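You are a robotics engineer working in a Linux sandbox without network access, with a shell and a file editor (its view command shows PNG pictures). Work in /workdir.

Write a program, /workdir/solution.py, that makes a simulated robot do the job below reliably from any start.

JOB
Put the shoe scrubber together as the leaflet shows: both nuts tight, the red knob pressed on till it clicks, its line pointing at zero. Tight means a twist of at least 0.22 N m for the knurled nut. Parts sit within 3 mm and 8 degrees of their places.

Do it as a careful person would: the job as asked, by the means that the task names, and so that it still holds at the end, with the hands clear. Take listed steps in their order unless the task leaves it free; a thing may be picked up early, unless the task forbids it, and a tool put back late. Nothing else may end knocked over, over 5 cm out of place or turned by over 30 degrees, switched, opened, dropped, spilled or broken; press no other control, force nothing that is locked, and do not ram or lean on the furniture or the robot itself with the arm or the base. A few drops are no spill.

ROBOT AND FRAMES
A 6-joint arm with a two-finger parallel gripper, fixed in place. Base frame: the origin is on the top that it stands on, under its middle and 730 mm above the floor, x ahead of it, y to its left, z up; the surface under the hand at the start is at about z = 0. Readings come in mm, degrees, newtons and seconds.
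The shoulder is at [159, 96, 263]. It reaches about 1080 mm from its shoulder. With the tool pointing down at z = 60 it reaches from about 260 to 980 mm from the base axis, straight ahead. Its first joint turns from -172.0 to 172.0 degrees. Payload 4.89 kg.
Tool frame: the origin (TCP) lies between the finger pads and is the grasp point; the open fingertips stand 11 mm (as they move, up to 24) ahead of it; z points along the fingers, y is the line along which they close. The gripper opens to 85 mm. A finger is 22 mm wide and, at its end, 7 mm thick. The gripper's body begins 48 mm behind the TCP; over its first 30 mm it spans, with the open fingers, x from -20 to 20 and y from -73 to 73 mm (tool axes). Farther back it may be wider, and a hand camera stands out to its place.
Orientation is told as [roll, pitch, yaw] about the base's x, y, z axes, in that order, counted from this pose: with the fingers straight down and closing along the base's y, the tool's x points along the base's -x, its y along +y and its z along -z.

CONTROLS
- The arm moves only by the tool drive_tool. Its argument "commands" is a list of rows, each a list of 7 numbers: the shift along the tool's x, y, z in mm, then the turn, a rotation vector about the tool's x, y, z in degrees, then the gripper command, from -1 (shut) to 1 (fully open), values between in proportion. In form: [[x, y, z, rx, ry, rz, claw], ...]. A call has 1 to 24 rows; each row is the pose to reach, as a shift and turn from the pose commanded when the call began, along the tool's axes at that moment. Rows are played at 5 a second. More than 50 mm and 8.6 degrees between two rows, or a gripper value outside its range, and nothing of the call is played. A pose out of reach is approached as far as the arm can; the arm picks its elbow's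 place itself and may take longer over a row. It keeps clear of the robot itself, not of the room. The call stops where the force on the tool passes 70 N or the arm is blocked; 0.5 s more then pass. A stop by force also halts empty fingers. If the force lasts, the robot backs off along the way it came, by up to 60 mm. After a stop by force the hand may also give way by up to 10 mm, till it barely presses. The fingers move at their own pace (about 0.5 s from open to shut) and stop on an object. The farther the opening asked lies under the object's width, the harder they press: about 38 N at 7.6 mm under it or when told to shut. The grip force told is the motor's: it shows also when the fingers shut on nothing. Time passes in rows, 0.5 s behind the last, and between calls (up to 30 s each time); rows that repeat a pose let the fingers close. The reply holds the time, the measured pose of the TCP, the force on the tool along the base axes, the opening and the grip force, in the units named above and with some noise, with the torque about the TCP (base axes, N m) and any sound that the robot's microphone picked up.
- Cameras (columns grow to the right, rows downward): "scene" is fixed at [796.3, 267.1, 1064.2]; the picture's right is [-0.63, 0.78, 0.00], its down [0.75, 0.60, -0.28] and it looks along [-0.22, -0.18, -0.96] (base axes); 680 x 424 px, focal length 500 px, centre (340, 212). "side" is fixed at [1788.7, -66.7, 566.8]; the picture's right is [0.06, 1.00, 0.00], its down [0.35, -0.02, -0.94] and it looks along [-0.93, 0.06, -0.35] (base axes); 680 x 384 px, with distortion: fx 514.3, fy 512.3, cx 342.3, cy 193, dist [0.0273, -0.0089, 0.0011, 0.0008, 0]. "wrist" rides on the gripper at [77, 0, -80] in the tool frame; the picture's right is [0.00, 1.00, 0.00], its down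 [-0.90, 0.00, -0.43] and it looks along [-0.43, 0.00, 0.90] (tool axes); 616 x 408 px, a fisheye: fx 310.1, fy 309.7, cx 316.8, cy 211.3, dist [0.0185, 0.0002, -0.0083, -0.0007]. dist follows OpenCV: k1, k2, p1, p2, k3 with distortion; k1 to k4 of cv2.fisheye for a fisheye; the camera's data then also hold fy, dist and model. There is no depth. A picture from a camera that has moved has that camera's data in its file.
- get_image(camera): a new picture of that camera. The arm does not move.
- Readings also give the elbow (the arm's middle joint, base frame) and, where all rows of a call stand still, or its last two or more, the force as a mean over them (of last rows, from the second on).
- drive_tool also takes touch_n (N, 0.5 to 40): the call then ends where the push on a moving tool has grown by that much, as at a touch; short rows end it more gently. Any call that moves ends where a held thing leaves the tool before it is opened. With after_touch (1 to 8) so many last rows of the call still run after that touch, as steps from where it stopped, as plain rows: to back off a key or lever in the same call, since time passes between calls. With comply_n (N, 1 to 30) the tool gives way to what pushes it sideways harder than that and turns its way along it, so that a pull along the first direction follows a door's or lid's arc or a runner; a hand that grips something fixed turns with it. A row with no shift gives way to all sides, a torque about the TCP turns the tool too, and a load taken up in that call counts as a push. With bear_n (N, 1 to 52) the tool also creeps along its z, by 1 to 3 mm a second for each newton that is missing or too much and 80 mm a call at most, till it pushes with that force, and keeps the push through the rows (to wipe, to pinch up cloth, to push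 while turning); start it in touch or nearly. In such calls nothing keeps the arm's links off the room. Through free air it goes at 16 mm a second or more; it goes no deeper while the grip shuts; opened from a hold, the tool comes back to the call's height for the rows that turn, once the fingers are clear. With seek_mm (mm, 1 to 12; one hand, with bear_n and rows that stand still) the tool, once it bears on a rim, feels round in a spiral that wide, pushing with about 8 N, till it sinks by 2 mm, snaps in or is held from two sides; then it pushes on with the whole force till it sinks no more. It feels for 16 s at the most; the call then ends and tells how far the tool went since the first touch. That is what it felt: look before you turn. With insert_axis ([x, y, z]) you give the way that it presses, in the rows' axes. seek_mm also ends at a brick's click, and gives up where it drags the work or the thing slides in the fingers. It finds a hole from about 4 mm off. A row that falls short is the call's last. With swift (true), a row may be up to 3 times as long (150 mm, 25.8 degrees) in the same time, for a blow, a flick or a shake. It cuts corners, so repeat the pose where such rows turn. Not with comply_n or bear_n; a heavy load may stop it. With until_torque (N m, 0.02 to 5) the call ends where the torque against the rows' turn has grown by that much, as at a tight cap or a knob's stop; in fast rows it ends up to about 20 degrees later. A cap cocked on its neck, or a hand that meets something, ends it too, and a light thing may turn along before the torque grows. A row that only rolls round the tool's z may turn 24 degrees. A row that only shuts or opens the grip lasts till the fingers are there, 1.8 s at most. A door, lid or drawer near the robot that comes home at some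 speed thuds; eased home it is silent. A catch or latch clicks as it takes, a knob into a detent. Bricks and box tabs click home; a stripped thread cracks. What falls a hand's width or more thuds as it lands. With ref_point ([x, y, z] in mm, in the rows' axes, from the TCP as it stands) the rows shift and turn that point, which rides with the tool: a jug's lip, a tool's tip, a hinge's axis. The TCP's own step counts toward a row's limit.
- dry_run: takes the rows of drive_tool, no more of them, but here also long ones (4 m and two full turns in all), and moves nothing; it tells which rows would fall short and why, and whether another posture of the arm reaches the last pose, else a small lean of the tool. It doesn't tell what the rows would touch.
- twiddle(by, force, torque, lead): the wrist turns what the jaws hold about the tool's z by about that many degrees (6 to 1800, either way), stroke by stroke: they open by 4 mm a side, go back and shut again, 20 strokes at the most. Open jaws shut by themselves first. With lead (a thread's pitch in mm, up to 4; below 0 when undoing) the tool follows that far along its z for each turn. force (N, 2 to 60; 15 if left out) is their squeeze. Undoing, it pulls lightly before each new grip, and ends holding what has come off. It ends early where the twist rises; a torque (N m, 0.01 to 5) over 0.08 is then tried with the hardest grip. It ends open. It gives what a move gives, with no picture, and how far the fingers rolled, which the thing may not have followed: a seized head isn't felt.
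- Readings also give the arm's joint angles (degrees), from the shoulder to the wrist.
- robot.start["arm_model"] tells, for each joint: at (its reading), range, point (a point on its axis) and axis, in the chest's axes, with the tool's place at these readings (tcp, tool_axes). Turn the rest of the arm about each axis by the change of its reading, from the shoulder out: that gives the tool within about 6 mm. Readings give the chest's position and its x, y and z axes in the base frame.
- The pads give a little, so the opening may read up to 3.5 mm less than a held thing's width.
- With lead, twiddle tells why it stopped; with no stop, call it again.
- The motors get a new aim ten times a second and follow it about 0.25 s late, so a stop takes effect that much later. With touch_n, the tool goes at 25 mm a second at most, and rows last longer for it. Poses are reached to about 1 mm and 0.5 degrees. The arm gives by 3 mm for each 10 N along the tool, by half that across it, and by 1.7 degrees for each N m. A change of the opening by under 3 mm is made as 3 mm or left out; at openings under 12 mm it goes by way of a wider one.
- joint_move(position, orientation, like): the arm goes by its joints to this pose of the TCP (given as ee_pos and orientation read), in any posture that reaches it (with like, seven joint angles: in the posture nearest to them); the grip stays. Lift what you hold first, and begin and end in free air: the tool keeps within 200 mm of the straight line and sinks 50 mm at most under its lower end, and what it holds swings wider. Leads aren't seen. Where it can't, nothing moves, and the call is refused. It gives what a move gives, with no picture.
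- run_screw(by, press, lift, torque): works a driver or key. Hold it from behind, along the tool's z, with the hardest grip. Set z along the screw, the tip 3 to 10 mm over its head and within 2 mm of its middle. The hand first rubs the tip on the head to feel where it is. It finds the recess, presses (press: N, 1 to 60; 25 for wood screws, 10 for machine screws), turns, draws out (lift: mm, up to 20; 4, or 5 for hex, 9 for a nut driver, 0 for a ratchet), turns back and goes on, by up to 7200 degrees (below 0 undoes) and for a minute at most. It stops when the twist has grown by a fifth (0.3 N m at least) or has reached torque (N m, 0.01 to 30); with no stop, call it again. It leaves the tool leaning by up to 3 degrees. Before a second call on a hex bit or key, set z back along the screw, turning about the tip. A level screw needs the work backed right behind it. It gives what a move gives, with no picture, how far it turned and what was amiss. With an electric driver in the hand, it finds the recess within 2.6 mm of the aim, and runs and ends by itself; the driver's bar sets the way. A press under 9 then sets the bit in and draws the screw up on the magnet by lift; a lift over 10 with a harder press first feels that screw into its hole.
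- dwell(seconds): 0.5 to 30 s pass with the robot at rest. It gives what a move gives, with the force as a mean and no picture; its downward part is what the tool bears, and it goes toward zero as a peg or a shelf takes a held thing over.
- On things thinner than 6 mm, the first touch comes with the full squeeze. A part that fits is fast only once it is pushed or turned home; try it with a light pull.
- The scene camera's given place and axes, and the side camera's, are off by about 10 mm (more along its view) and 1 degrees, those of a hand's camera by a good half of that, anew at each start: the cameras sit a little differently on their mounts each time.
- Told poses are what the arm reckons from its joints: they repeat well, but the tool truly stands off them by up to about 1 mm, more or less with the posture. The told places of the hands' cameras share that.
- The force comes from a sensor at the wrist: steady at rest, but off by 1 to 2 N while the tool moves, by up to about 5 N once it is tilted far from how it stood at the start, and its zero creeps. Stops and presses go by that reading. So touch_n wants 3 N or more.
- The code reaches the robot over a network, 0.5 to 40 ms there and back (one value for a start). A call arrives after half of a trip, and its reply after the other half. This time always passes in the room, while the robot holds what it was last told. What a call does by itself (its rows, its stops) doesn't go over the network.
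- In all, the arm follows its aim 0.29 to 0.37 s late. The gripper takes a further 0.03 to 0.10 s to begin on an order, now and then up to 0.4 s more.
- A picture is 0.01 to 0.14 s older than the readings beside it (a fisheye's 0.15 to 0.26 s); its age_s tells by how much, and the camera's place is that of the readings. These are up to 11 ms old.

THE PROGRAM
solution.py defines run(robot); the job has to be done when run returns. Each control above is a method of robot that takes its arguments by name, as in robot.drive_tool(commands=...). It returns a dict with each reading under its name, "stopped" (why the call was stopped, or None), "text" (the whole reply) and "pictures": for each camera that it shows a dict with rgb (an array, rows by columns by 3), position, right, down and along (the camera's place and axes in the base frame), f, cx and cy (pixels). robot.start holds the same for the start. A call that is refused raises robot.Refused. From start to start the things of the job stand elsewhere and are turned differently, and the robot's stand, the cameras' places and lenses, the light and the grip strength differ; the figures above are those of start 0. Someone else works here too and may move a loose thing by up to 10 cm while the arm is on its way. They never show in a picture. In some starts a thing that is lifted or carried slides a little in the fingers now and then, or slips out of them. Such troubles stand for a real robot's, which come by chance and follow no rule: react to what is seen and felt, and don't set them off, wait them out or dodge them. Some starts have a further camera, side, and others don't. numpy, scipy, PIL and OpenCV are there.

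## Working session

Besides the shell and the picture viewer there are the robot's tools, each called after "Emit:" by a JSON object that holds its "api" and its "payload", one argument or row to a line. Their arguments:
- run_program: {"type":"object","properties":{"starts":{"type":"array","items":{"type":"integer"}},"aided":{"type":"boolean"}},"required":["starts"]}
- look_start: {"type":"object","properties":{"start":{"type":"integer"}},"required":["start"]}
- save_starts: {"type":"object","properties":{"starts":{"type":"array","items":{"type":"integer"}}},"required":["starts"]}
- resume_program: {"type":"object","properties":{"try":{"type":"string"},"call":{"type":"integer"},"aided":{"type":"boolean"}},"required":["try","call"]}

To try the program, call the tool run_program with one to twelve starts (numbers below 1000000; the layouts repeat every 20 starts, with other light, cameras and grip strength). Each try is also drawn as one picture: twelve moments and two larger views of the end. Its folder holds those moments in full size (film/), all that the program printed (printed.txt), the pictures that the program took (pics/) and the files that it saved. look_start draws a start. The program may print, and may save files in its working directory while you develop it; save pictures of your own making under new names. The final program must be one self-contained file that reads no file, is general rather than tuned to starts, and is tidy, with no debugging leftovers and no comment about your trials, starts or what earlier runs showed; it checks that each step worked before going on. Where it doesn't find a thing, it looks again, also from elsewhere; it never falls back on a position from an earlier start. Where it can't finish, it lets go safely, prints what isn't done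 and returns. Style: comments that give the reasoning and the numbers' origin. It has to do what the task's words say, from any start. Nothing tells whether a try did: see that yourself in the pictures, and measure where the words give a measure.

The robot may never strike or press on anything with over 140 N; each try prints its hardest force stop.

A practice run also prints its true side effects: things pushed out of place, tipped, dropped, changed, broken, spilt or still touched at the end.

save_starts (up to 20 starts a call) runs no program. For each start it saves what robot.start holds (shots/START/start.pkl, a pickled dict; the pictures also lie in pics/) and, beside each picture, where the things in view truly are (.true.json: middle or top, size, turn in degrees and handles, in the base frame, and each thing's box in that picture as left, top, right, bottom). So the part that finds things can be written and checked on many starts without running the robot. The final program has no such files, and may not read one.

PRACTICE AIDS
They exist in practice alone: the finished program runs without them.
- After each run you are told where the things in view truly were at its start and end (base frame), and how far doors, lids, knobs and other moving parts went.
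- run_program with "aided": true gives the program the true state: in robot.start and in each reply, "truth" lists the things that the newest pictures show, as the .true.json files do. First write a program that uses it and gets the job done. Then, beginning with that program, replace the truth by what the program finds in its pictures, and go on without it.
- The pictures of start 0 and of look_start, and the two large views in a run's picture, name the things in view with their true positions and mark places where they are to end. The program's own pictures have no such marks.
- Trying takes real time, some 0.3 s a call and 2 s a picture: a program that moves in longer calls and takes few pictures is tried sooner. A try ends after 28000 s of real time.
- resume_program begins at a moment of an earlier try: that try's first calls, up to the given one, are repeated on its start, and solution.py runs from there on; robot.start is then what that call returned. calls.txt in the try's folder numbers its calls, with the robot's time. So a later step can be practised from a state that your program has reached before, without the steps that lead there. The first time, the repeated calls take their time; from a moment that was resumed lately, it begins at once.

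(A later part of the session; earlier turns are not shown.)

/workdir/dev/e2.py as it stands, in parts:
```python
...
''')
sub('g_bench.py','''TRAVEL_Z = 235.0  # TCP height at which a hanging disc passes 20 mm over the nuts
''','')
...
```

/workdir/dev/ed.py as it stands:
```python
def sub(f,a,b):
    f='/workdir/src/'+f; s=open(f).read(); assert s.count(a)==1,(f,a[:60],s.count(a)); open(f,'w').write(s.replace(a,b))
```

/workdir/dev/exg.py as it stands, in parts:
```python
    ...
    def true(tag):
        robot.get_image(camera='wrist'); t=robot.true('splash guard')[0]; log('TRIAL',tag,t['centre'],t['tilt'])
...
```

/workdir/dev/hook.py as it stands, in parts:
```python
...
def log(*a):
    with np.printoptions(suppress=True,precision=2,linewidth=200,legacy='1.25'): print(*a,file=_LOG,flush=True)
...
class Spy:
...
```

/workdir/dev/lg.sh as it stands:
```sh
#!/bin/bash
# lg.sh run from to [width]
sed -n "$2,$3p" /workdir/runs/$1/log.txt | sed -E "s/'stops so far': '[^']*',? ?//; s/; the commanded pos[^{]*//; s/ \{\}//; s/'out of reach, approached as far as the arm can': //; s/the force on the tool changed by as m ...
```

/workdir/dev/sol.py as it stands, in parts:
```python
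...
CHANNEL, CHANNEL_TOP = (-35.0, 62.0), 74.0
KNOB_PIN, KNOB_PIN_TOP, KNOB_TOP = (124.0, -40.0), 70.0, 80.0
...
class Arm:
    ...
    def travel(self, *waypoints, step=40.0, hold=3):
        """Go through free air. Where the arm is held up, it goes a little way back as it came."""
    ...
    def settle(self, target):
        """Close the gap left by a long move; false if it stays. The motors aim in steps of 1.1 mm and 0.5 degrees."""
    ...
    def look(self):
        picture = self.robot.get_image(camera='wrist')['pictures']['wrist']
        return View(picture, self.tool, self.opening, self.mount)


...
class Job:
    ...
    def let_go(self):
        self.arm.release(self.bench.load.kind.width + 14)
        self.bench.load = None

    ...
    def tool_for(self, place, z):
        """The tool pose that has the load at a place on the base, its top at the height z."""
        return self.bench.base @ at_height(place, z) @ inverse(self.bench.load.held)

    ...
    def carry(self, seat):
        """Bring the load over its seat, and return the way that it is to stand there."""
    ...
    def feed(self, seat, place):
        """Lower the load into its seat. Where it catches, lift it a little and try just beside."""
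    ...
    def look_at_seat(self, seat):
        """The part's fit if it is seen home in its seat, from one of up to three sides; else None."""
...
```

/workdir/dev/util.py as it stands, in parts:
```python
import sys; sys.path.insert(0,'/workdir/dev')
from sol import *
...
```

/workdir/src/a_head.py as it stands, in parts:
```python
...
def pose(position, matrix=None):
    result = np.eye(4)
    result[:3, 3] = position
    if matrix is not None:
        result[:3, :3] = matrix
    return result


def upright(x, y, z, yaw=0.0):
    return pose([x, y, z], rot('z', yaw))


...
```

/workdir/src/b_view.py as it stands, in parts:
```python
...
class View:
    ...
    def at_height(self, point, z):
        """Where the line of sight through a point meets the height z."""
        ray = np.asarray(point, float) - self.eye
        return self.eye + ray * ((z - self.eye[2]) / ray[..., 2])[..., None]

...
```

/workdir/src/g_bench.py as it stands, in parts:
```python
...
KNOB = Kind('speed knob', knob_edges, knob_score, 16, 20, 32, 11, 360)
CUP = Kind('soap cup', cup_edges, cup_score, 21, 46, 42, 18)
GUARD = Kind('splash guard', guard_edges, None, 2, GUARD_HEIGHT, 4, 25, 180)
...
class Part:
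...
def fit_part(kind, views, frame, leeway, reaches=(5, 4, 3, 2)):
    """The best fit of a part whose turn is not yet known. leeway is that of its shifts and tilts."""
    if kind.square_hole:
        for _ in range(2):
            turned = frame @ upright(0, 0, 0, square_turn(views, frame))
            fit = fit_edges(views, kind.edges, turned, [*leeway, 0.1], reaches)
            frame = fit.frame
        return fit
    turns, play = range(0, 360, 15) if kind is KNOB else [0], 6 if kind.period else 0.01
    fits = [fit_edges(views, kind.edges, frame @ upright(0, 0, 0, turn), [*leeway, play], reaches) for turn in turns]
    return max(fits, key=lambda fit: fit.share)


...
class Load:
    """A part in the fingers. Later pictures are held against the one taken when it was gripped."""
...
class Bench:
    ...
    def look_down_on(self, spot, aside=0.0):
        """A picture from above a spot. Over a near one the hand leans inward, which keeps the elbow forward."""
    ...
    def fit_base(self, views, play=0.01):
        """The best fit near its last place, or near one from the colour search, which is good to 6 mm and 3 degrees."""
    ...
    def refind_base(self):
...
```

View /workdir/tmp/a.png

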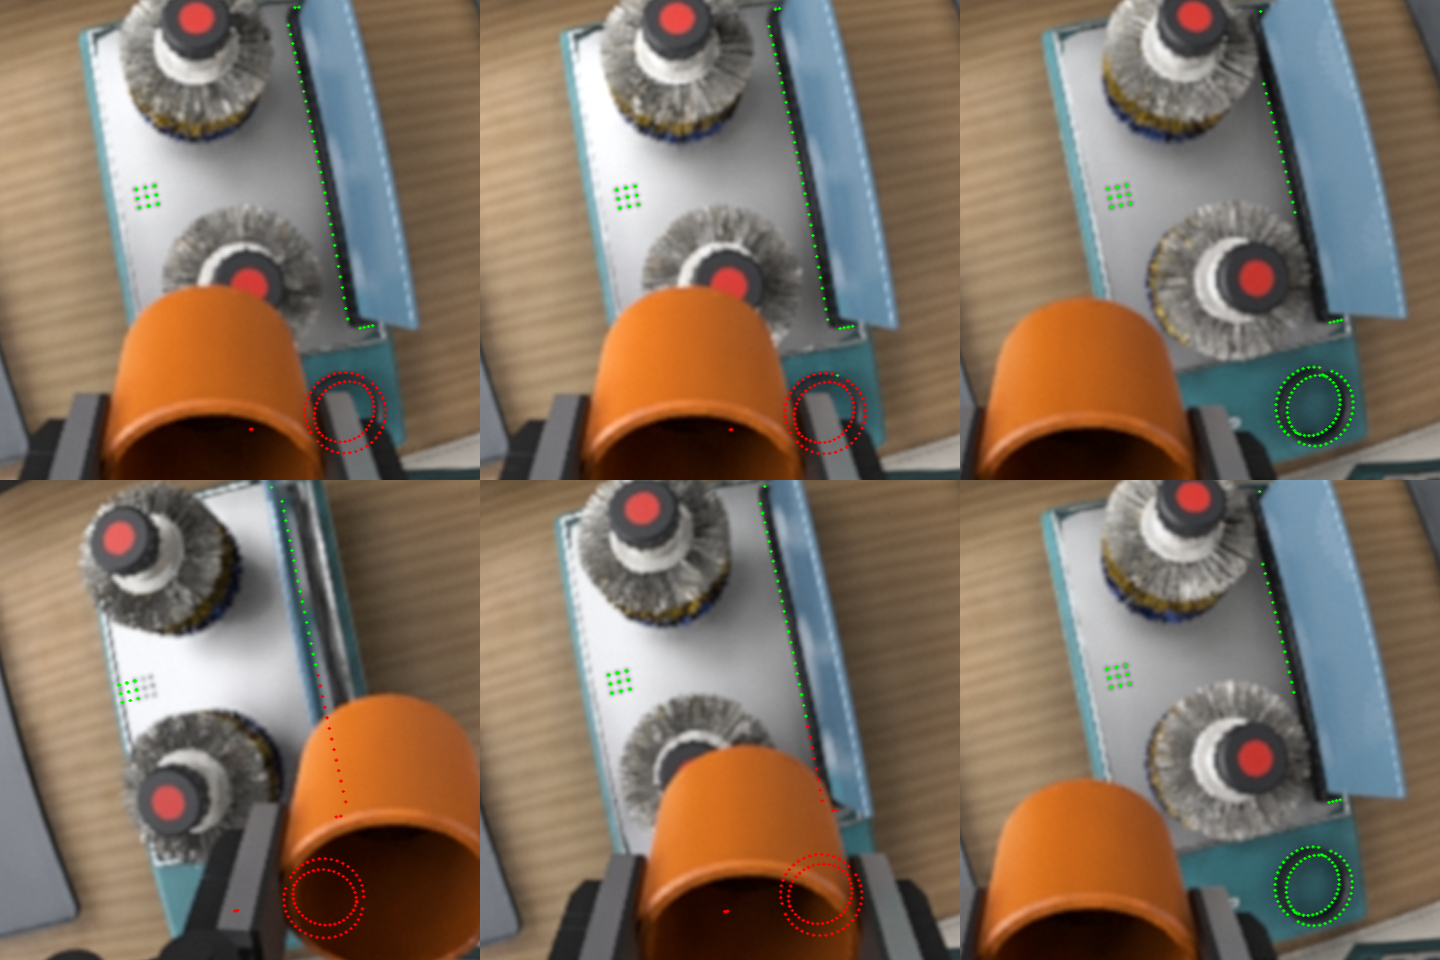

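```bash
cd /workdir/dev; cat > /tmp/e.py <<'EOF'
import sys; sys.path.insert(0,'/workdir/dev')
from ed import sub
sub('g_bench.py',"""        for _ in range(2):
            fit = self.fit_base([self.look_down_on(self.base[:3, 3], aside) for aside in (-45, 45)])
            log('refind_base', fit.at, fit.yaw, fit.share, fit.count)  # DEV
            if fit.share > 0.5:
""","""        for aside in (45, 80, 110):
            fit = self.fit_base([self.look_down_on(self.base[:3, 3], side * aside) for side in (-1, 1)])
            log('refind_base', fit.at, fit.yaw, fit.share, fit.count)  # DEV
            if fit.share > 0.5 and fit.count > 60:
""")
EOF
python3 /tmp/e.py; cat > exc.py <<'EOF'
def run(robot):
    robot=Spy(robot); job=Job(robot); arm,bench=job.arm,job.bench; arm.claw=-1.0; arm.gripped=41.5
    arm.mount=np.array(MOUNT); bench.base=upright(364.3,48.2,0,-6.3); bench.stacks=[150,150]
    bench.seated={GUARD:upright(*CHANNEL,168),KNOB:upright(*KNOB_PIN,80)}
    seat=job.to_do[-1]
    view=arm.look(); t=robot.true('soap cup')[0]
    bench.load=Load(Part(CUP,upright(*t['centre'][:2],t['centre'][2]+23)),view)
    job.last_grip=arm.tool
    place=job.carry(seat)
    for err in [(0,0),(2,0),(-2,0),(0,2),(0,-2),(3,2),(-3,2),(3,-2),(-3,-2),(5,0),(-5,0),(0,5),(0,-5)]:
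        p=pose([*err,0])@place
        arm.travel(job.tool_for(p,seat.hover),step=6); arm.settle(job.tool_for(p,seat.hover))
        try: job.feed(seat,p); log('TRIAL',err,'in')
        except Trouble as e: log('TRIAL',err,'FAILED')
        arm.travel(at_height(arm.tool,job.tool_for(p,seat.hover)[2,3]),step=6)
    bench.refind_base()
    job.feed(seat,job.carry(seat)); job.let_go(); log(job.look_at_seat(seat) is not None)
EOF
grep "^mount" ../runs/027_start138/log.txt; sed -i "s/np.array(MOUNT)/np.array([$(grep '^mount' ../runs/027_start138/log.txt | sed -E 's/mount \[ *([^]]*)\].*/\1/; s/ +$//; s/ +/,/g')])/" exc.py; grep mount exc.py; cat build.sh; cd ..; dev/build.sh dev/exc.py; sed -n 555,560p runs/027_start138/calls.txt
```

```text
mount [-1.98 -1.72 -0.1  -0.42  0.19 -0.25] 1802 base [323.88  39.19   0.46] -7.792327029288065 0.8323809523809523
    arm.mount=np.array([-1.98,-1.72,-0.1,-0.42,0.19,-0.25]); bench.base=upright(364.3,48.2,0,-6.3); bench.stacks=[150,150]
#!/bin/bash
# dev/sol.py: library with DEV lines; solution.py: dev build (default) or clean final build ("final")
cd /workdir; cat src/*.py > dev/sol.py
if [ "$1" = final ]; then grep -v '  # DEV$' dev/sol.py > solution.py; else cat dev/sol.py dev/hook.py $1 > solution.py; fi
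555 1372.3 s drive_tool
556 1372.3 s get_image
557 1377.5 s drive_tool
558 1377.5 s get_image
559 1382.2 s drive_tool
560 1384.0 s drive_tool
```

Emit:
{"api": "resume_program", "payload": {
  "try": "027_start138",
  "call": 557,
  "aided": true
}}

```text
start 138: the program ran to its end; ended at 1662 s after 192 calls; force stops 0; side effects: none; picture: runs/028_start138/film.png
truly, at the start (base frame, mm): scrubber base middle [324.0, 39.0, 82.0], turned -8.0 degrees; seal collar middle [317.0, -190.0, 11.0], turned -80.0 degrees; blue brush disc middle [346.0, 460.0, 17.0], turned -79.0 degrees; yellow brush disc middle [243.0, 355.0, 17.0], turned -99.0 degrees; white brush disc middle [413.0, -207.0, 17.0], turned -70.0 degrees; seal collar middle [242.0, -190.0, 11.0], turned -105.0 degrees; blue brush disc middle [413.0, -313.0, 17.0], turned -105.0 degrees; yellow brush disc middle [345.0, 354.0, 17.0], turned -86.0 degrees; white brush disc middle [244.0, 461.0, 17.0], turned -113.0 degrees; splash guard middle [437.0, 406.0, 59.0], turned -91.0 degrees; soap cup middle [317.0, -333.0, 27.0], turned -90.0 degrees; knurled nut middle [317.0, -262.0, 15.0], turned -90.0 degrees; knurled nut middle [242.0, -262.0, 15.0], turned -90.0 degrees; speed knob middle [102.0, -309.0, 10.0], turned 166.0 degrees; shoe scrubber leaflet middle [650.0, 30.0, 133.0], turned -93.0 degrees; dark parts tray middle [335.0, -260.0, 6.0], turned -90.0 degrees
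truly, at the end (base frame, mm): scrubber base middle [364.0, 48.0, 82.0], turned -6.0 degrees; seal collar middle [264.0, 45.0, 65.0], turned -8.0 degrees; blue brush disc middle [393.0, 31.0, 85.0], turned -95.0 degrees; yellow brush disc middle [264.0, 45.0, 111.0], turned 174.0 degrees; white brush disc middle [264.0, 45.0, 137.0], turned -5.0 degrees; seal collar middle [393.0, 30.0, 65.0], turned -7.0 degrees; blue brush disc middle [263.0, 45.0, 85.0], turned -98.0 degrees; yellow brush disc middle [393.0, 30.0, 111.0], turned -95.0 degrees; white brush disc middle [393.0, 30.0, 137.0], turned 175.0 degrees; splash guard middle [336.0, 113.0, 113.0], turned 174.0 degrees; soap cup middle [493.0, 76.0, 81.0], turned -175.0 degrees; knurled nut middle [393.0, 31.0, 161.0], turned -59.0 degrees; knurled nut middle [264.0, 45.0, 161.0], turned 90.0 degrees; speed knob middle [483.0, -5.0, 70.0], turned -6.0 degrees; shoe scrubber leaflet middle [650.0, 30.0, 133.0], turned -93.0 degrees; pink t-shirt middle [649.0, 414.0, 46.0], its own corners (two of the hem, then the upper outer ends) [[747.0, 371.0, 2.0], [715.0, 390.0, 2.0], [745.0, 453.0, 31.0], [744.0, 440.0, 4.0]], the middle of its top edge [590.0, 435.0, 79.0], 12% lying open
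```

```bash
cd /workdir; grep -v "^  #" runs/028_start138/log.txt | cut -c1-150
```

```text
gripped [-0.91 -0.9  -0.   -0.   -0.   -0.  ] 0.7 ERR [-0.9 -0.9 -0. ] yaw 0 tilt 0
held [-0.03 -0.06 -0.26  0.34  0.16 -0.  ] 0.94 0.94 ERR [-0.8 -0.5 -0.4] yaw 0 tilt 0
follow_base [-0.37 -0.34  0.01 -0.02] 0.81 95
held [ 0.05  0.01 -0.04 -0.13 -0.11 -0.  ] 0.9 0.9 ERR [-0.9 -0.  -0.8] yaw 0 tilt 1
follow_base [ 0.35 -0.48 -0.02  0.06] 0.76 34
feed [0. 0. 0.] [ -0.15  -0.21 103.52   0.36] False
TRIAL (0, 0) in
feed [0. 0. 0.] [ -0.08   0.52 115.92  -0.14] True
feed [-0.11  0.77  0.  ] [ -0.66   0.28 115.12   0.36] True
feed [-0.94  0.04  0.  ] [ -1.3    0.08 114.22  -0.14] True
feed [-1.48  0.1   0.  ] [ -2.1    0.11 113.42  -0.14] True
feed [-2.4   0.12  0.  ] [ -2.87   0.34 103.42  -0.24] False
TRIAL (2, 0) in
feed [0. 0. 0.] [  0.82  -0.6  103.42   0.36] False
TRIAL (-2, 0) in
feed [0. 0. 0.] [ -0.01  -0.53 115.42  -0.24] True
feed [-0.02 -0.8   0.  ] [ -0.5   -1.36 114.42  -0.24] True
feed [-0.74 -1.63  0.  ] [ -0.57  -1.56 113.32   0.26] True
feed [-0.48 -1.53  0.  ] [ -0.75  -1.43 103.42  -0.14] False
TRIAL (0, 2) in
feed [0. 0. 0.] [ -0.02   0.99 103.32  -0.14] False
TRIAL (0, -2) in
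feed [0. 0. 0.] [ -0.13  -0.28 117.02  -0.14] True
feed [-0.19 -0.43  0.  ] [  0.12  -0.5  116.82  -0.14] True
feed [ 1.11 -0.43  0.  ] [  1.19  -0.16 117.02   0.36] True
feed [-1.49 -0.43  0.  ] [ -2.04  -0.92 115.03  -0.04] True
feed [-2.31 -1.17  0.  ] [ -3.15  -1.31 113.82  -0.04] True
feed [-3.56 -1.38  0.  ] [ -3.36  -1.4  113.22  -0.04] True
feed [-2.26 -1.38  0.  ] [ -1.85  -1.52 115.22  -0.04] True
feed [-4.86 -1.38  0.  ] [ -4.43  -1.25 103.42  -0.04] False
TRIAL (3, 2) in
feed [0. 0. 0.] [  1.02  -1.82 114.32  -0.04] True
feed [ 1.53 -2.72  0.  ] [  1.56  -2.64 103.23  -0.04] False
TRIAL (-3, 2) in
feed [0. 0. 0.] [  0.18  -0.44 116.92  -0.04] True
feed [ 0.27 -0.66  0.  ] [  0.08  -0.42 116.72  -0.04] True
feed [ 1.57 -0.66  0.  ] [  2.2   -0.99 116.83  -0.04] True
feed [-1.03 -0.66  0.  ] [ -1.58   0.03 115.32  -0.04] True
feed [-1.85  0.38  0.  ] [ -2.     0.6  114.82  -0.14] True
feed [-0.55  0.38  0.  ] [ -0.42  -0.47 116.62   0.36] True
feed [-3.15  0.38  0.  ] [ -2.82   1.77 113.21  -0.14] True
feed [-2.65  2.46  0.  ] [ -2.53   2.41 102.92  -0.24] False
TRIAL (3, -2) in
feed [0. 0. 0.] [  1.2    0.36 114.82   0.36] True
feed [1.79 0.55 0.  ] [  1.51   0.61 114.22  -0.14] True
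feed [3.09 0.55 0.  ] [  3.26   0.64 103.02   0.26] False
TRIAL (-3, -2) in
feed [0. 0. 0.] [  0.04  -0.6  116.72  -0.14] True
feed [ 0.06 -0.9   0.  ] [  0.34  -0.65 116.32  -0.14] True
feed [ 1.36 -0.9   0.  ] [  1.07  -1.16 116.62   0.36] True
feed [-1.24 -0.9   0.  ] [ -1.32  -0.9  116.42  -0.14] True
feed [0.06 0.4  0.  ] [  0.13   0.53 116.42  -0.14] True
feed [ 0.06 -2.2   0.  ] [  0.39  -2.28 116.52   0.36] True
feed [1.62 0.66 0.  ] [  1.24   0.63 116.72  -0.14] True
feed [-1.49 -2.45  0.  ] [ -0.79  -2.   116.62  -0.14] True
feed [-1.49  0.66  0.  ] [ -2.45   0.21 115.42   0.36] True
feed [-2.93 -0.01  0.  ] [ -3.06   0.38 114.82  -0.14] True
feed [-1.63 -0.01  0.  ] [ -1.34   0.22 116.42  -0.14] True
feed [-4.23 -0.01  0.  ] [ -5.13   0.71 112.62   0.06] True
feed [-5.58  1.06  0.  ] [ -5.4    0.84 103.02   0.06] False
TRIAL (5, 0) in
feed [0. 0. 0.] [  0.31  -0.33 116.42   0.06] True
feed [ 0.46 -0.49  0.  ] [  0.47  -0.24 116.42   0.06] True
feed [ 1.76 -0.49  0.  ] [  4.37  -1.27 112.82  -0.04] True
feed [ 5.67 -1.66  0.  ] [  5.48  -1.73 102.62  -0.04] False
TRIAL (-5, 0) in
feed [0. 0. 0.] [  0.57   0.01 116.42  -0.04] True
feed [0.85 0.01 0.  ] [  0.29   0.08 116.42  -0.04] True
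feed [2.15 0.01 0.  ] [  2.1    0.07 116.32  -0.04] True
feed [-0.45  0.01  0.  ] [  0.28   0.27 116.32  -0.04] True
feed [0.85 1.31 0.  ] [  0.66   1.21 116.32  -0.04] True
feed [ 0.85 -1.29  0.  ] [  0.57  -1.31 116.12  -0.04] True
feed [2.41 1.57 0.  ] [  2.41   1.35 116.32   0.16] True
feed [-0.7  -1.55  0.  ] [ -0.79  -2.3  114.92   0.06] True
feed [-0.83 -2.68  0.  ] [ -0.76  -3.42 114.22   0.06] True
feed [-0.72 -3.79  0.  ] [ -1.1   -4.22 112.53   0.06] True
feed [-1.29 -4.44  0.  ] [ -0.73  -4.41 113.42   0.06] True
feed [ 0.01 -4.44  0.  ] [ -0.33  -3.91 113.52  -0.04] True
feed [-2.59 -4.44  0.  ] [ -1.89  -4.89 102.53  -0.04] False
TRIAL (0, 5) in
feed [0. 0. 0.] [ -0.27   0.48 116.02  -0.14] True
feed [-0.4   0.73  0.  ] [ -0.29   0.6  116.02  -0.14] True
feed [0.9  0.73 0.  ] [  0.99   0.8  115.62   0.36] True
feed [-1.7   0.73  0.  ] [ -2.4    0.51 116.02  -0.14] True
feed [-0.4   2.03  0.  ] [  0.86   2.54 114.02  -0.14] True
feed [1.49 2.8  0.  ] [  1.2    3.51 112.82  -0.14] True
feed [1.05 3.86 0.  ] [  1.39   4.09 112.22  -0.14] True
feed [2.35 3.86 0.  ] [  1.98   3.96 112.93   0.36] True
feed [-0.25  3.86  0.  ] [  1.06   3.96 112.42  -0.14] True
feed [1.05 5.16 0.  ] [  0.86   4.56 102.02  -0.14] False
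TRIAL (0, -5) in
refind_base [364.27  48.31   0.02] -6.255219557881778 0.8706896551724138 116
held [-0.44  0.14  1.41  0.1   0.89 -0.06] 0.96 0.68 ERR [-0.6 -0.4 -0.4] yaw 0 tilt 1
follow_base [-0.35 -0.33 -0.   -0.04] 0.75 97
held [ 0.44 -0.02  0.18 -0.13 -0.11 -0.  ] 0.87 0.87 ERR [-1.2 -0.6 -0.2] yaw 0 tilt 0
follow_base [ 0.37 -0.48 -0.03  0.05] 0.79 34
feed [0. 0. 0.] [ -0.24  -0.31 103.8   -0.11] False
follow_base [-0.07  0.08 -0.01 -0.02] 0.87 47
seated soap cup [ 0.21 -0.27 -0.14  0.  ] 0.96 80 ERR [-0.8 -0.5 -0.7] yaw 0 tilt 0
True
```

```bash
cd /workdir; grep -c "" runs/*/log.txt | wc -l; grep -l "slipped out" runs/*/log.txt; for f in $(grep -l "slipped out" runs/*/log.txt); do r=$(echo $f | cut -d/ -f2); for n in $(grep -n "slipped out" $f | cut -d: -f1); do echo "== $r $n"; dev/lg.sh $r $((n-6)) $n 200 | grep -v PIC; done; done | cut -c1-200 | head -90
```

```text
66
runs/024_start161/log.txt
runs/024_start163/log.txt
runs/024_start164/log.txt
runs/024_start165/log.txt
runs/024_start166/log.txt
runs/024_start167/log.txt
== 024_start161 57
  #35 5  t 58.6 [417.5, 194.2, 56.0] [0.2, -0.1, 90.0] F [0.07, -0.21, -0.03] Tz 0.02 w 29.6 51.0 j 9.2 19.6 -80.8  
  #36 4  t 60.3 [417.5, 194.2, 55.9] [0.2, -0.1, 90.0] F [0.24, -0.17, -0.01] Tz 0.01 w 38.2 0.0 j 9.2 19.6 -80.8  
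  #37 4  t 61.9 [417.5, 194.2, 55.9] [0.2, -0.1, 90.0] F [0.23, -0.14, 0.02] Tz 0.02 w 0.0 36.9 j 9.2 19.6 -80.8  
INJECT drop seal collar [417.5 194.2  56. ] [((417.0, 195.0, 11.0), 0), ((471.0, 248.0, 11.0), 0)]
TROUBLE the part slipped out of the fingers
== 024_start161 148
  #86 5  t 142.5 [263.2, 214.1, 65.8] [-0.1, 0.1, -0.5] F [0.21, -0.44, -0.11] Tz 0.03 w 31.6 51.5 j 19.6 7.4 20.1  
  #87 4  t 144.2 [263.2, 214.1, 65.7] [-0.1, 0.1, -0.5] F [0.38, -0.4, 0.17] Tz 0.04 w 37.8 0.1 j 19.6 7.4 20.1  
  #88 4  t 145.8 [263.2, 214.1, 65.7] [-0.1, 0.1, -0.5] F [0.38, -0.37, 0.2] Tz 0.03 w 0.0 38.4 j 19.6 7.4 20.1  
INJECT drop blue brush disc [263.2 214.1  65.8] [((263.0, 214.0, 17.0), 0), ((844.0, -250.0, 17.0), 0)]
TROUBLE the part slipped out of the fingers
== 024_start161 235
  #136 5  t 223.9 [420.0, 299.2, 63.6] [-0.1, 0.1, -15.1] F [0.28, -0.27, -0.09] Tz 0.01 w 33.5 50.1 j 23.1 23.3 38.2  
  #137 4  t 225.5 [420.0, 299.2, 63.5] [-0.1, 0.1, -15.1] F [0.34, -0.11, 0.03] Tz 0.01 w 42.1 0.1 j 23.1 23.3 38.2  
  #138 4  t 227.2 [420.0, 299.2, 63.5] [-0.1, 0.1, -15.1] F [0.36, -0.11, 0.1] Tz 0.01 w 0.0 38.7 j 23.1 23.3 38.2  
INJECT drop knurled nut [420.  299.2  63.6] [((367.0, 246.0, 15.0), 0), ((420.0, 299.0, 15.0), 0)]
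TROUBLE the part slipped out of the fingers
== 024_start161 317
  #186 5  t 296.5 [727.8, -268.6, 137.6] [-0.1, 0.1, -42.3] F [0.4, 0.19, -0.59] Tz 0.02 w 3.9 47.2 j -32.6 40.3 9.7  
  #187 4  t 298.1 [727.7, -268.5, 138.0] [0.1, -0.3, -42.3] F [0.29, 0.19, 0.44] Tz 0.02 w 12.1 0.1 j -32.7 40.1 9.6  
  #188 4  t 299.8 [727.7, -268.5, 138.2] [0.1, -0.3, -42.3] F [0.25, 0.14, 1.22] Tz 0.01 w 0.0 41.3 j -32.7 40.1 9.6  
INJECT drop splash guard [ 727.8 -268.6  137.6] [((742.0, -282.0, 59.0), 0)]
TROUBLE the part slipped out of the fingers
== 024_start161 406
  #241 5  t 383.9 [349.9, 432.0, 61.7] [-0.1, 0.0, -90.2] F [0.29, -0.35, -0.09] Tz 0.02 w 32.0 50.8 j 41.2 27.9 131.4  
  #242 4  t 385.5 [349.9, 432.0, 61.7] [-0.1, 0.0, -90.2] F [0.35, -0.29, -0.09] Tz 0.01 w 40.2 0.0 j 41.2 27.9 131.4  
  #243 4  t 387.2 [349.9, 432.0, 61.7] [-0.1, 0.0, -90.2] F [0.36, -0.28, -0.08] Tz 0.01 w 0.0 39.2 j 41.2 27.9 131.4  
INJECT drop speed knob [349.9 432.   61.7] [((349.0, 431.0, 10.0), 0)]
TROUBLE the part slipped out of the fingers
== 024_start161 510
  #307 5  t 490.6 [317.1, 296.5, 79.1] [0.1, 0.1, 0.2] F [0.47, 0.18, 0.12] Tz 0.03 w 42.1 50.8 j 29.0 13.8 28.8  
  #308 4  t 492.3 [317.1, 296.5, 79.0] [0.1, 0.1, 0.2] F [0.6, 0.23, 0.19] Tz 0.03 w 50.7 0.1 j 29.0 13.9 28.8  
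  #309 4  t 494.1 [317.1, 296.5, 79.0] [0.1, 0.1, 0.2] F [0.61, 0.25, 0.2] Tz 0.02 w 0.0 38.0 j 29.0 13.9 28.8  
INJECT drop soap cup [317.1 296.5  79.1] [((316.0, 296.0, 27.0), 0)]
TROUBLE the part slipped out of the fingers
== 024_start163 434
  #269 3  t 456.4 [386.3, 318.8, 115.3] [0.8, 0.1, 38.0] F [0.34, 0.02, 0.15] Tz 0.01 w 31.7 41.4 j 26.8 14.4 -11.1  
  #270 4  t 458.1 [386.2, 318.8, 115.3] [0.7, -0.4, 38.0] F [0.37, -0.05, 0.23] Tz 0.01 w 40.0 0.1 j 26.9 14.3 -11.1  
  #271 4  t 459.8 [386.2, 318.8, 115.3] [0.7, -0.4, 38.0] F [0.36, -0.09, 0.21] Tz 0.01 w 0.0 32.5 j 26.9 14.3 -11.1  
INJECT drop speed knob [386.3 318.8 115.3] [((386.0, 319.0, 71.0), 0)]
TROUBLE the part slipped out of the fingers
== 024_start163 516
follow_base [-0.15 -0.31 -0.02  0.04] 0.67 60
  #321 4  t 539.3 [467.3, 314.9, 130.6] [0.3, -0.7, 42.9] F [-0.01, 0.01, 0.44] Tz 0.02 w 50.8 0.0 j 22.4 18.6 -20.5  
  #322 4  t 541.2 [467.3, 314.9, 130.6] [0.3, -0.7, 42.9] F [0.01, 0.0, 0.46] Tz 0.02 w 0.0 32.6 j 22.4 18.6 -20.5  
INJECT drop soap cup [467.3 314.9 130.7] [((468.0, 315.0, 81.0), 0)]
TROUBLE the part slipped out of the fingers
== 024_start164 68
  #42 3  t 65.2 [557.6, -24.6, 202.2] [-0.3, 0.3, -0.3] F [0.83, 0.14, 0.22] Tz 0.01 w 30.1 44.8 j -18.2 9.4 -17.9  
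  #43 4  t 66.9 [557.6, -24.6, 202.2] [-0.3, 0.3, -0.8] F [0.82, 0.1, 0.29] Tz 0.01 w 38.8 0.0 j -18.2 9.4 -17.4  
  #44 4  t 68.6 [557.6, -24.6, 202.1] [-0.3, 0.3, -0.8] F [0.83, 0.08, 0.3] Tz 0.01 w 0.0 36.1 j -18.2 9.4 -17.4  
INJECT drop seal collar [557.6 -24.6 202.2] [((435.0, 280.0, 11.0), 0), ((557.0, -24.0, 65.0), 0)]
TROUBLE the part slipped out of the fingers
== 024_start164 133
  #82 3  t 125.7 [557.5, -24.0, 217.5] [-0.3, 3.6, -20.8] F [0.2, -0.35, -0.38] Tz 0.0 w 31.9 44.0 j -18.3 9.3 2.5  
  #83 4  t 127.4 [557.5, -24.0, 217.5] [-0.3, 3.6, -20.8] F [0.14, -0.42, -0.08] Tz -0.01 w 38.4 0.1 j -18.3 9.3 2.5  
  #84 4  t 129.1 [557.5, -24.0, 217.4] [-0.3, 3.6, -20.8] F [0.12, -0.4, 0.0] Tz 0.0 w 0.0 32.9 j -18.3 9.3 2.5  
INJECT drop blue brush disc [557.5 -24.  217.5] [((557.0, -24.0, 85.0), 0), ((821.0, -244.0, 17.0), 0)]
TROUBLE the part slipped out of the fingers
== 024_start164 198
follow_base [-0.18 -0.07  0.03  0.02] 0.91 202
  #123 4  t 187.1 [557.1, -24.1, 209.3] [-0.6, -0.2, -17.3] F [0.37, -0.52, 0.42] Tz 0.0 w 41.9 0.1 j -18.1 8.6 -0.8  
  #124 4  t 188.8 [557.1, -24.1, 209.3] [-0.6, -0.2, -17.3] F [0.34, -0.52, 0.44] Tz 0.01 w 0.0 24.3 j -18.1 8.6 -0.8  
INJECT drop knurled nut [557.1 -24.1 209.3] [((331.0, 272.0, 15.0), 0), ((557.0, -24.0, 168.0), 0)]
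TROUBLE the part slipped out of the fingers
== 024_start164 262
follow_base [-0.5   0.56 -0.09  0.07] 0.9 71
  #164 4  t 249.0 [539.3, 61.8, 194.2] [0.1, -0.1, 42.0] F [0.47, -0.19, 0.55] Tz 0.01 w 12.1 0.0 j -8.8 8.2 -50.8  
  #165 4  t 250.7 [539.3, 61.8, 194.2] [0.1, -0.1, 42.0] F [0.48, -0.19, 0.81] Tz 0.0 w 0.0 36.5 j -8.8 8.2 -50.8  
INJECT drop splash guard [539.3  61.8 194.2] [((555.0, 76.0, 113.0), 0)]
TROUBLE the part slipped out of the fingers
== 024_start165 61
  #38 10  t 61.0 [523.4, 106.4, 235.2] [0.3, 0.1, -3.8] F [0.8, 0.1, 0.3] Tz 0.02 w 30.0 40.9 j -3.6 3.4 0.2  
  #39 4  t 62.7 [523.3, 106.5, 235.2] [0.3, 0.1, -3.8] F [0.68, 0.23, 0.58] Tz 0.01 w 38.9 0.0 j -3.6 3.4 0.2  {'heard': 'thud'}
  #40 4  t 64.3 [523.3, 106.5, 235.2] [0.3, 0.1, -3.8] F [0.69, 0.27, 0.61] Tz 0.01 w 0.0 33.0 j -3.6 3.4 0.2  
INJECT drop seal collar [523.4 106.4 235.2] [((489.0, 245.0, 11.0), 0), ((525.0, 106.0, 7.0), 0)]
TROUBLE the part slipped out of the fingers
== 024_start165 149
  #91 13  t 148.2 [512.1, 159.8, 236.3] [-0.5, 0.0, -5.8] F [-0.3, 0.0, -0.8] Tz 0.0 w 31.7 40.3 j 3.5 4.0 9.3  
  #92 4  t 149.8 [512.0, 159.9, 236.3] [-0.5, 0.0, -5.8] F [-0.19, -0.07, -0.36] Tz 0.0 w 38.4 0.0 j 3.5 4.0 9.3  {'heard': 'thud'}
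  #93 4  t 151.7 [512.0, 159.9, 236.3] [-0.5, 0.0, -5.8] F [-0.18, -0.09, -0.28] Tz -0.01 w 0.0 29.9 j 3.5 4.0 9.3  
INJECT drop blue brush disc [512.1 159.8 236.3] [((512.0, 162.0, 13.0), 0), ((877.0, -272.0, 17.0), 0)]
TROUBLE the part slipped out of the fingers
== 024_start166 59
  #37 12  t 59.6 [395.9, 417.3, 235.5] [0.4, -0.5, 27.9] F [0.0, 0.1, -0.4] Tz 0.0 w 33.1 42.8 j 36.6 11.0 8.6  
  #38 4  t 61.3 [395.8, 417.3, 235.5] [0.4, -0.5, 28.0] F [-0.05, 0.01, 0.1] Tz -0.01 w 42.0 0.1 j 36.6 11.0 8.6  {'heard': 'thud, thud'}
  #39 4  t 63.0 [395.8, 417.3, 235.4] [0.4, -0.5, 28.0] F [-0.01, 0.01, 0.13] Tz -0.01 w 0.0 31.2 j 36.6 11.0 8.6  
INJECT drop knurled nut [395.9 417.3 235.5] [((178.0, 687.0, 11.0), 0), ((224.0, 384.0, 15.0), 180)]
TROUBLE the part slipped out of the fingers
```

```bash
cd /workdir; cat dev/inject.py; for f in runs/0{1[5-9],2[0-7]}*/log.txt; do awk -v f=$f '/^held/{gsub(/[\[\]]/," "); if (($4>2.5||$4<-2.5||$6>4||$6<-4)) print f, $2,$3,$4,$5,$6,$7}' $f; done | cut -c1-120 | head -50
```

```text
# fault injection (dev only): PLAN[start] = {part name: fault}; nuts are not screwed down
import os
START=int(os.getcwd().split('start')[-1])
ALL=('seal collar','blue brush disc','knurled nut','splash guard','speed knob','soap cup')
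PLANS=[{k:'lift' for k in ALL},
       {'seal collar':'stick','blue brush disc':'stick','knurled nut':'base','splash guard':'base','speed knob':'back','soap cup':'back'},
       {'seal collar':'base','blue brush disc':'back','knurled nut':'back','splash guard':'back','speed knob':'hover','soap cup':'hover'},
       {'seal collar':'hover','blue brush disc':'hover','knurled nut':'hover','splash guard':'hover'},
       {'seal collar':'carry','blue brush disc':'carry'},
       {'knurled nut':'carry','soap cup':'carry'},
       {'speed knob':'carry','splash guard':'carry'}]
PLAN=dict(PLANS[START%7])
_leaflet=leaflet
def leaflet():
    seats=[s for s in _leaflet() if s.kind.name in PLAN and s.spindle in (None,START%2)]
    for s in seats:
        if s.kind is NUT: s.home=s.release
        if s.kind is BLUE and 'seal collar' not in PLAN: s.home-=14
    return seats
Job.screw_down=lambda self,seat,top: None
def _where(job,kind,tag):
    job.arm.robot.get_image(camera='scene'); a=job.arm.robot.true(kind.name); job.arm.robot.get_image(camera='wrist'); a+=job.arm.robot.true(kind.name)
    log('INJECT',tag,kind.name,job.arm.at,sorted({(tuple(t['centre']),t['tilt']) for t in a}))
def _drop(job,kind):
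    arm=job.arm; r=arm.robot
    r.drive_tool(commands=[[0,0,0,0,0,0,(kind.width+8)/42.5-1]]*4); reply=r.drive_tool(commands=[[0,0,0,0,0,0,-1]]*4)
    _where(job,kind,'drop'); arm.read(reply)
def _is(kind,fault):
    if PLAN.get(kind.name)==fault: del PLAN[kind.name]; return True
_carry,_feed,_feed_guard,_over=Job.carry,Job.feed,Job.feed_guard,Job.over_last_grip
def over(self):
    kind=self.bench.load.kind
    if _is(kind,'lift'): self.arm.move(raised(self.arm.tool,25),step=12,hold=2); _drop(self,kind)
    return _over(self)
def carry(self,seat):
    kind,bench=seat.kind,self.bench
    if _is(kind,'carry'):
        way=route([self.arm.tool,*bench.way_to(within_reach(self.tool_for(self.best_place(seat,bench.load.held)[1],NUT_TOP+20+kind.height+(40 if kind is GUARD else 0))))],40)
        self.arm.move(*way[:len(way)*(2+START//7%2)//4],hold=1); _drop(self,kind)
    if _is(kind,'base'): log('INJECT base'); bench.base=bench.base@upright(35,-30,0,9)
    if _is(kind,'back'): log('INJECT back'); _carry(self,seat); seat.carries=2; raise Trouble('injected')
    place=_carry(self,seat)
    if _is(kind,'hover'): _drop(self,kind)
    if _is(kind,'stick'):
        self.arm.move(self.tool_for(place@upright(0,0,0,30),seat.caught-6),step=3,touch_n=8); self.let_go(); _where(self,kind,'stick'); raise Trouble('injected')
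    return place
Job.carry,Job.over_last_grip=carry,over
_assemble=Job.assemble
def assemble(self):
    if 'splash guard' in PLAN: return _assemble(self)
    self.rise(); self.persist(self.prepare)
    while self.to_do:
        seat=self.to_do[0]; self.persist(self.attempt,seat); self.to_do.pop(0)
        if seat.kind.square_hole: self.bench.stacks[seat.spindle]=seat.home
Job.assemble=assemble
runs/019_start102/log.txt 0.46 0.13 6. 0. -0. -0.08
runs/019_start103/log.txt -0.91 0.79 2.91 -0.05 -0. 0.5
runs/019_start105/log.txt -2.16 -0.3 2.99 -0. 0. 0.01
runs/019_start119/log.txt -1.35 0.58 2.99 0.01 -0. -1.75
runs/020_start124/log.txt 1.57 1.03 -4.43 0.67 4.61 -0.28
runs/023_start136/log.txt -0.16 -0.05 -3.67 0.05 0.11 0.
runs/023_start141/log.txt -1.31 0.41 2.72 1.56 -3.17 -0.
runs/023_start143/log.txt -1.27 0.9 1.24 0.8 -4.86 -0.
runs/023_start145/log.txt 1.43 1.2 -2.52 -1.82 1.29 -0.
runs/023_start147/log.txt -0.44 0.49 -2.92 -0.25 1.5 -0.
runs/024_start166/log.txt 0.56 -0.67 -3.67 -1.27 -0.39 0.
runs/025_start158/log.txt 0.09 0.28 7.67 0.32 0.12 -0.09
```

```bash
cd /workdir; for r in 024_start166 024_start167; do grep -n "INJECT\|TROUBLE" runs/$r/log.txt | cut -c1-200; for n in $(grep -n "slipped out" runs/$r/log.txt | cut -d: -f1); do if ! sed -n "$((n-1))p" runs/$r/log.txt | grep -q INJECT; then echo "== $r $n"; dev/lg.sh $r $((n-12)) $((n+22)) 200 | grep -v PIC; fi; done; done
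```

```text
58:INJECT drop knurled nut [395.9 417.3 235.5] [((178.0, 687.0, 11.0), 0), ((224.0, 384.0, 15.0), 180)]
59:TROUBLE the part slipped out of the fingers
109:TROUBLE the part slipped out of the fingers
196:INJECT drop soap cup [290.7 548.8 243.3] [((234.0, 605.0, 21.0), 90)]
197:TROUBLE the part slipped out of the fingers
== 024_start166 109
grip knurled nut 0 75 0
  #62 10  t 96.6 [176.6, 686.4, 69.7] [0.3, 0.0, 75.2] F [-0.08, -0.15, 0.42] Tz -0.02 w 56.0 0.0 j 69.1 43.2 -6.0  
measure [177.15 686.52  21.64] 0.0 0.85 tilted 0.7 0.85 newest 0.87 ERR [-0.8 -0.5 -0.4] yaw 0 tilt 0
  #64 7 tn10 t 98.8 [177.1, 686.8, 37.1] [-0.1, 0.2, 75.2] F [0.0, -0.2, 1.1] Tz 0.0 w 56.0 0.0 j 69.3 46.3 -5.8  
  #65 4  t 100.5 [177.1, 686.8, 37.1] [-0.2, 0.2, 75.2] F [-0.09, -0.18, 1.3] Tz 0.0 w 33.6 42.2 j 69.3 46.3 -5.8  
gripped [-0.92  0.22 -0.    0.    0.    0.  ] 0.94 ERR [-0.8 -0.3 -0.4] yaw 0 tilt 0
  #67 8  t 102.8 [177.2, 686.0, 86.2] [0.2, 0.0, 74.8] F [-0.12, -0.14, 0.37] Tz -0.02 w 33.6 42.3 j 69.2 41.7 -5.7  
held [ 0.28  0.16 -0.41 -0.16 -0.02  0.  ] 0.98 0.98 ERR [-0.5  0.2 -0.7] yaw 0 tilt 1
  #69 20  t 104.4 [177.0, 685.8, 195.7] [0.1, -0.3, 74.8] F [0.6, -0.4, 0.4] Tz -0.02 w 0.0 34.1 j 69.2 33.3 -5.7 STOP row 5: the held thing left the tool
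TROUBLE the part slipped out of the fingers
  #70 4  t 106.1 [177.0, 685.8, 195.8] [0.1, -0.3, 74.8] F [0.67, -0.18, 0.36] Tz -0.02 w 15.9 0.2 j 69.2 33.3 -5.7  
  #71 12  t 109.6 [219.2, 669.4, 329.8] [-0.1, -0.1, 69.2] F [0.35, -0.62, 0.22] Tz -0.01 w 85.3 0.1 j 65.4 26.4 -3.8  
  #73 10  t 112.3 [134.9, 701.9, 330.5] [-0.1, -0.1, 69.2] F [-0.13, -0.53, 0.23] Tz -0.01 w 85.3 0.0 j 73.0 28.9 3.8  
grip knurled nut 0 75 0
  #77 12  t 118.0 [134.0, 701.8, 146.5] [0.2, 0.0, 75.2] F [0.26, -0.14, 0.51] Tz 0.0 w 85.3 0.0 j 73.0 37.9 -2.3  
measure [183.13 689.25  21.45] -0.0 0.77 tilted 0.6 0.77 newest 0.79 ERR [-0.9 -0.7 -0.5] yaw 0 tilt 0
grip knurled nut 0 75 0
49:TROUBLE the part slipped out of the fingers
83:INJECT drop splash guard [ 404.  -354.3  342.2] [((412.0, -361.0, 67.0), 81)]
84:TROUBLE the part slipped out of the fingers
== 024_start167 49
measure [ 433.77 -134.14  112.37] 96.7 0.82 tilted 3.1 0.89 newest 0.77 ERR [ 0.8 -0.1 -1.6] yaw -0 tilt 0
grip splash guard 3 276.71557179269223 0
  #30 9  t 50.6 [431.3, -114.8, 158.5] [0.0, -0.1, -83.0] F [1.01, 0.41, 0.08] Tz -0.01 w 26.4 0.1 j -37.3 -0.2 45.7  
measure [ 433.53 -134.64  111.17] 96.7 0.89 tilted 1.5 0.9 newest 0.95 ERR [ 0.5 -0.6 -2.8] yaw -0 tilt 0
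  #32 10 tn10 t 53.5 [431.3, -114.8, 110.7] [-0.1, -0.1, -83.5] F [1.1, 0.2, -0.1] Tz 0.01 w 26.4 0.0 j -37.3 7.6 46.2  
  #33 4  t 55.2 [431.3, -114.7, 110.8] [-0.1, -0.1, -83.5] F [1.19, 0.19, 0.34] Tz 0.01 w 3.9 42.0 j -37.3 7.6 46.2  
gripped [-0.02 -0.17 -0.   -0.    0.   -0.29] 0.83 ERR [-0.3 -0.6 -2.8] yaw -1 tilt 0
  #35 8  t 56.9 [431.0, -114.7, 160.1] [0.1, -0.2, -83.0] F [0.78, 0.51, 0.53] Tz -0.01 w 0.0 33.2 j -37.3 -0.6 45.7 STOP row 7: the held thing left the tool
TROUBLE the part slipped out of the fingers
  #36 4  t 58.6 [431.0, -114.7, 160.3] [0.0, -0.2, -83.0] F [1.16, 0.57, 0.11] Tz 0.0 w 15.9 0.0 j -37.3 -0.6 45.7  
  #37 18  t 63.6 [403.9, -150.2, 330.1] [-0.2, 23.9, -37.5] F [-0.46, -0.19, 0.27] Tz -0.08 w 85.2 0.1 j -42.9 -2.7 -4.9  
  #39 10  t 66.5 [458.1, -78.7, 330.1] [0.5, 16.2, -37.3] F [0.08, 0.76, 0.28] Tz -0.04 w 85.2 0.0 j -31.7 -3.9 5.3  
grip splash guard 3 276.4172831659238 0
  #43 14  t 71.9 [480.6, -110.1, 223.5] [-0.1, -0.5, -83.4] F [1.42, 1.07, 0.03] Tz 0.0 w 85.2 0.0 j -32.4 -1.3 51.0  
measure [ 433.82 -135.11  112.54] 96.4 0.8 tilted 2.4 0.84 newest 0.79 ERR [-0.2 -0.1 -1.5] yaw 0 tilt 0
grip splash guard 3 276.4376231586762 0
  #46 9  t 75.0 [431.7, -115.3, 159.4] [0.1, 0.2, -83.4] F [1.74, -0.15, -0.05] Tz 0.02 w 26.4 0.1 j -37.5 -0.3 45.9  
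measure [ 433.85 -135.31  112.41] 96.5 0.87 tilted 1.1 0.9 newest 0.95 ERR [-0.2 -0.3 -1.6] yaw 0 tilt 0
  #48 10 tn10 t 77.9 [431.7, -115.2, 111.6] [0.0, 0.2, -83.9] F [0.4, 0.3, 0.9] Tz 0.0 w 26.4 0.0 j -37.5 7.5 46.4  
```

```bash
cd /workdir; ls runs | awk -F_ '{print $1}' | uniq -c | tr '\n' ';'; echo; grep -l "left the tool" runs/*/*.txt; ls runs/025_start166; for r in runs/0{19,20,23,25,27}_*; do echo -n "$(basename $r):$(grep -c '^gripped' $r/log.txt) "; done
```

```text
      1 002;      1 003;      2 004;      1 010;      1 011;      1 012;      1 013;      1 014;      1 015;      3 017;      3 018;     12 019;     10 020;      1 021;      1 022;     10 023;      8 024;      6 025;      1 026;      4 027;      1 028;
runs/024_start166/log.txt
runs/024_start167/log.txt
calls.txt
film
film.png
log.txt
pics
printed.txt
scene000.pkl
scene010.pkl
scene038.pkl
solution.py
wrist001.pkl
wrist002.pkl
wrist003.pkl
wrist004.pkl
wrist005.pkl
wrist006.pkl
wrist007.pkl
wrist008.pkl
wrist009.pkl
wrist011.pkl
wrist012.pkl
wrist013.pkl
wrist014.pkl
wrist015.pkl
wrist016.pkl
wrist017.pkl
wrist018.pkl
wrist019.pkl
wrist020.pkl
wrist021.pkl
wrist022.pkl
wrist023.pkl
wrist024.pkl
wrist025.pkl
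wrist026.pkl
wrist027.pkl
wrist028.pkl
wrist029.pkl
wrist030.pkl
wrist031.pkl
wrist032.pkl
wrist033.pkl
wrist034.pkl
wrist035.pkl
wrist036.pkl
wrist037.pkl
wrist039.pkl
wrist040.pkl
wrist041.pkl
wrist042.pkl
wrist043.pkl
wrist044.pkl
wrist045.pkl
wrist046.pkl
wrist047.pkl
wrist048.pkl
wrist049.pkl
wrist050.pkl
wrist051.pkl
wrist052.pkl
wrist053.pkl
wrist054.pkl
wrist055.pkl
wrist056.pkl
wrist057.pkl
wrist058.pkl
wrist059.pkl
wrist060.pkl
wrist061.pkl
wrist062.pkl
wrist063.pkl
wrist064.pkl
wrist065.pkl
wrist066.pkl
wrist067.pkl
wrist068.pkl
wrist069.pkl
wrist070.pkl
wrist071.pkl
wrist072.pkl
wrist073.pkl
wrist074.pkl
wrist075.pkl
wrist076.pkl
wrist077.pkl
wrist078.pkl
wrist079.pkl
wrist080.pkl
wrist081.pkl
wrist082.pkl
wrist083.pkl
wrist084.pkl
wrist085.pkl
wrist086.pkl
wrist087.pkl
wrist088.pkl
wrist089.pkl
wrist090.pkl
wrist091.pkl
wrist092.pkl
wrist093.pkl
wrist094.pkl
wrist095.pkl
wrist096.pkl
wrist097.pkl
wrist098.pkl
wrist099.pkl
wrist100.pkl
wrist101.pkl
wrist102.pkl
wrist103.pkl
wrist104.pkl
wrist105.pkl
wrist106.pkl
wrist107.pkl
wrist108.pkl
wrist109.pkl
wrist110.pkl
wrist111.pkl
wrist112.pkl
wrist113.pkl
wrist114.pkl
wrist115.pkl
wrist116.pkl
wrist117.pkl
wrist118.pkl
wrist119.pkl
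wrist120.pkl
wrist121.pkl
wrist122.pkl
wrist123.pkl
wrist124.pkl
wrist125.pkl
wrist126.pkl
wrist127.pkl
wrist128.pkl
wrist129.pkl
wrist130.pkl
019_start102:0 019_start103:0 019_start104:0 019_start105:0 019_start106:0 019_start107:0 019_start108:0 019_start109:0 019_start110:0 019_start116:0 019_start118:0 019_start119:0 020_start120:8 020_start124:14 020_start126:13 020_start129:15 020_start130:12 020_start131:13 020_start132:0 020_start133:0 020_start134:13 020_start137:13 023_start118:3 023_start120:13 023_start130:13 023_start132:13 023_start133:13 023_start136:13 023_start141:13 023_start143:13 023_start145:13 023_start147:13 025_start118:12 025_start138:13 025_start158:12 025_start166:13 025_start167:13 025_start172:13 027_start118:14 027_start138:13 027_start158:13 027_start169:13 
```

```bash
cd /workdir; dev/build.sh; df -h /workdir | tail -1; du -sh runs; rm -rf runs/00* runs/01[0-8]* runs/019*/pics runs/020*/pics runs/023*/pics runs/024*/pics; du -sh runs
```

```text
/dev/vda        252G  9.0G   73G  12% /
7.4G	runs
5.1G	runs
```

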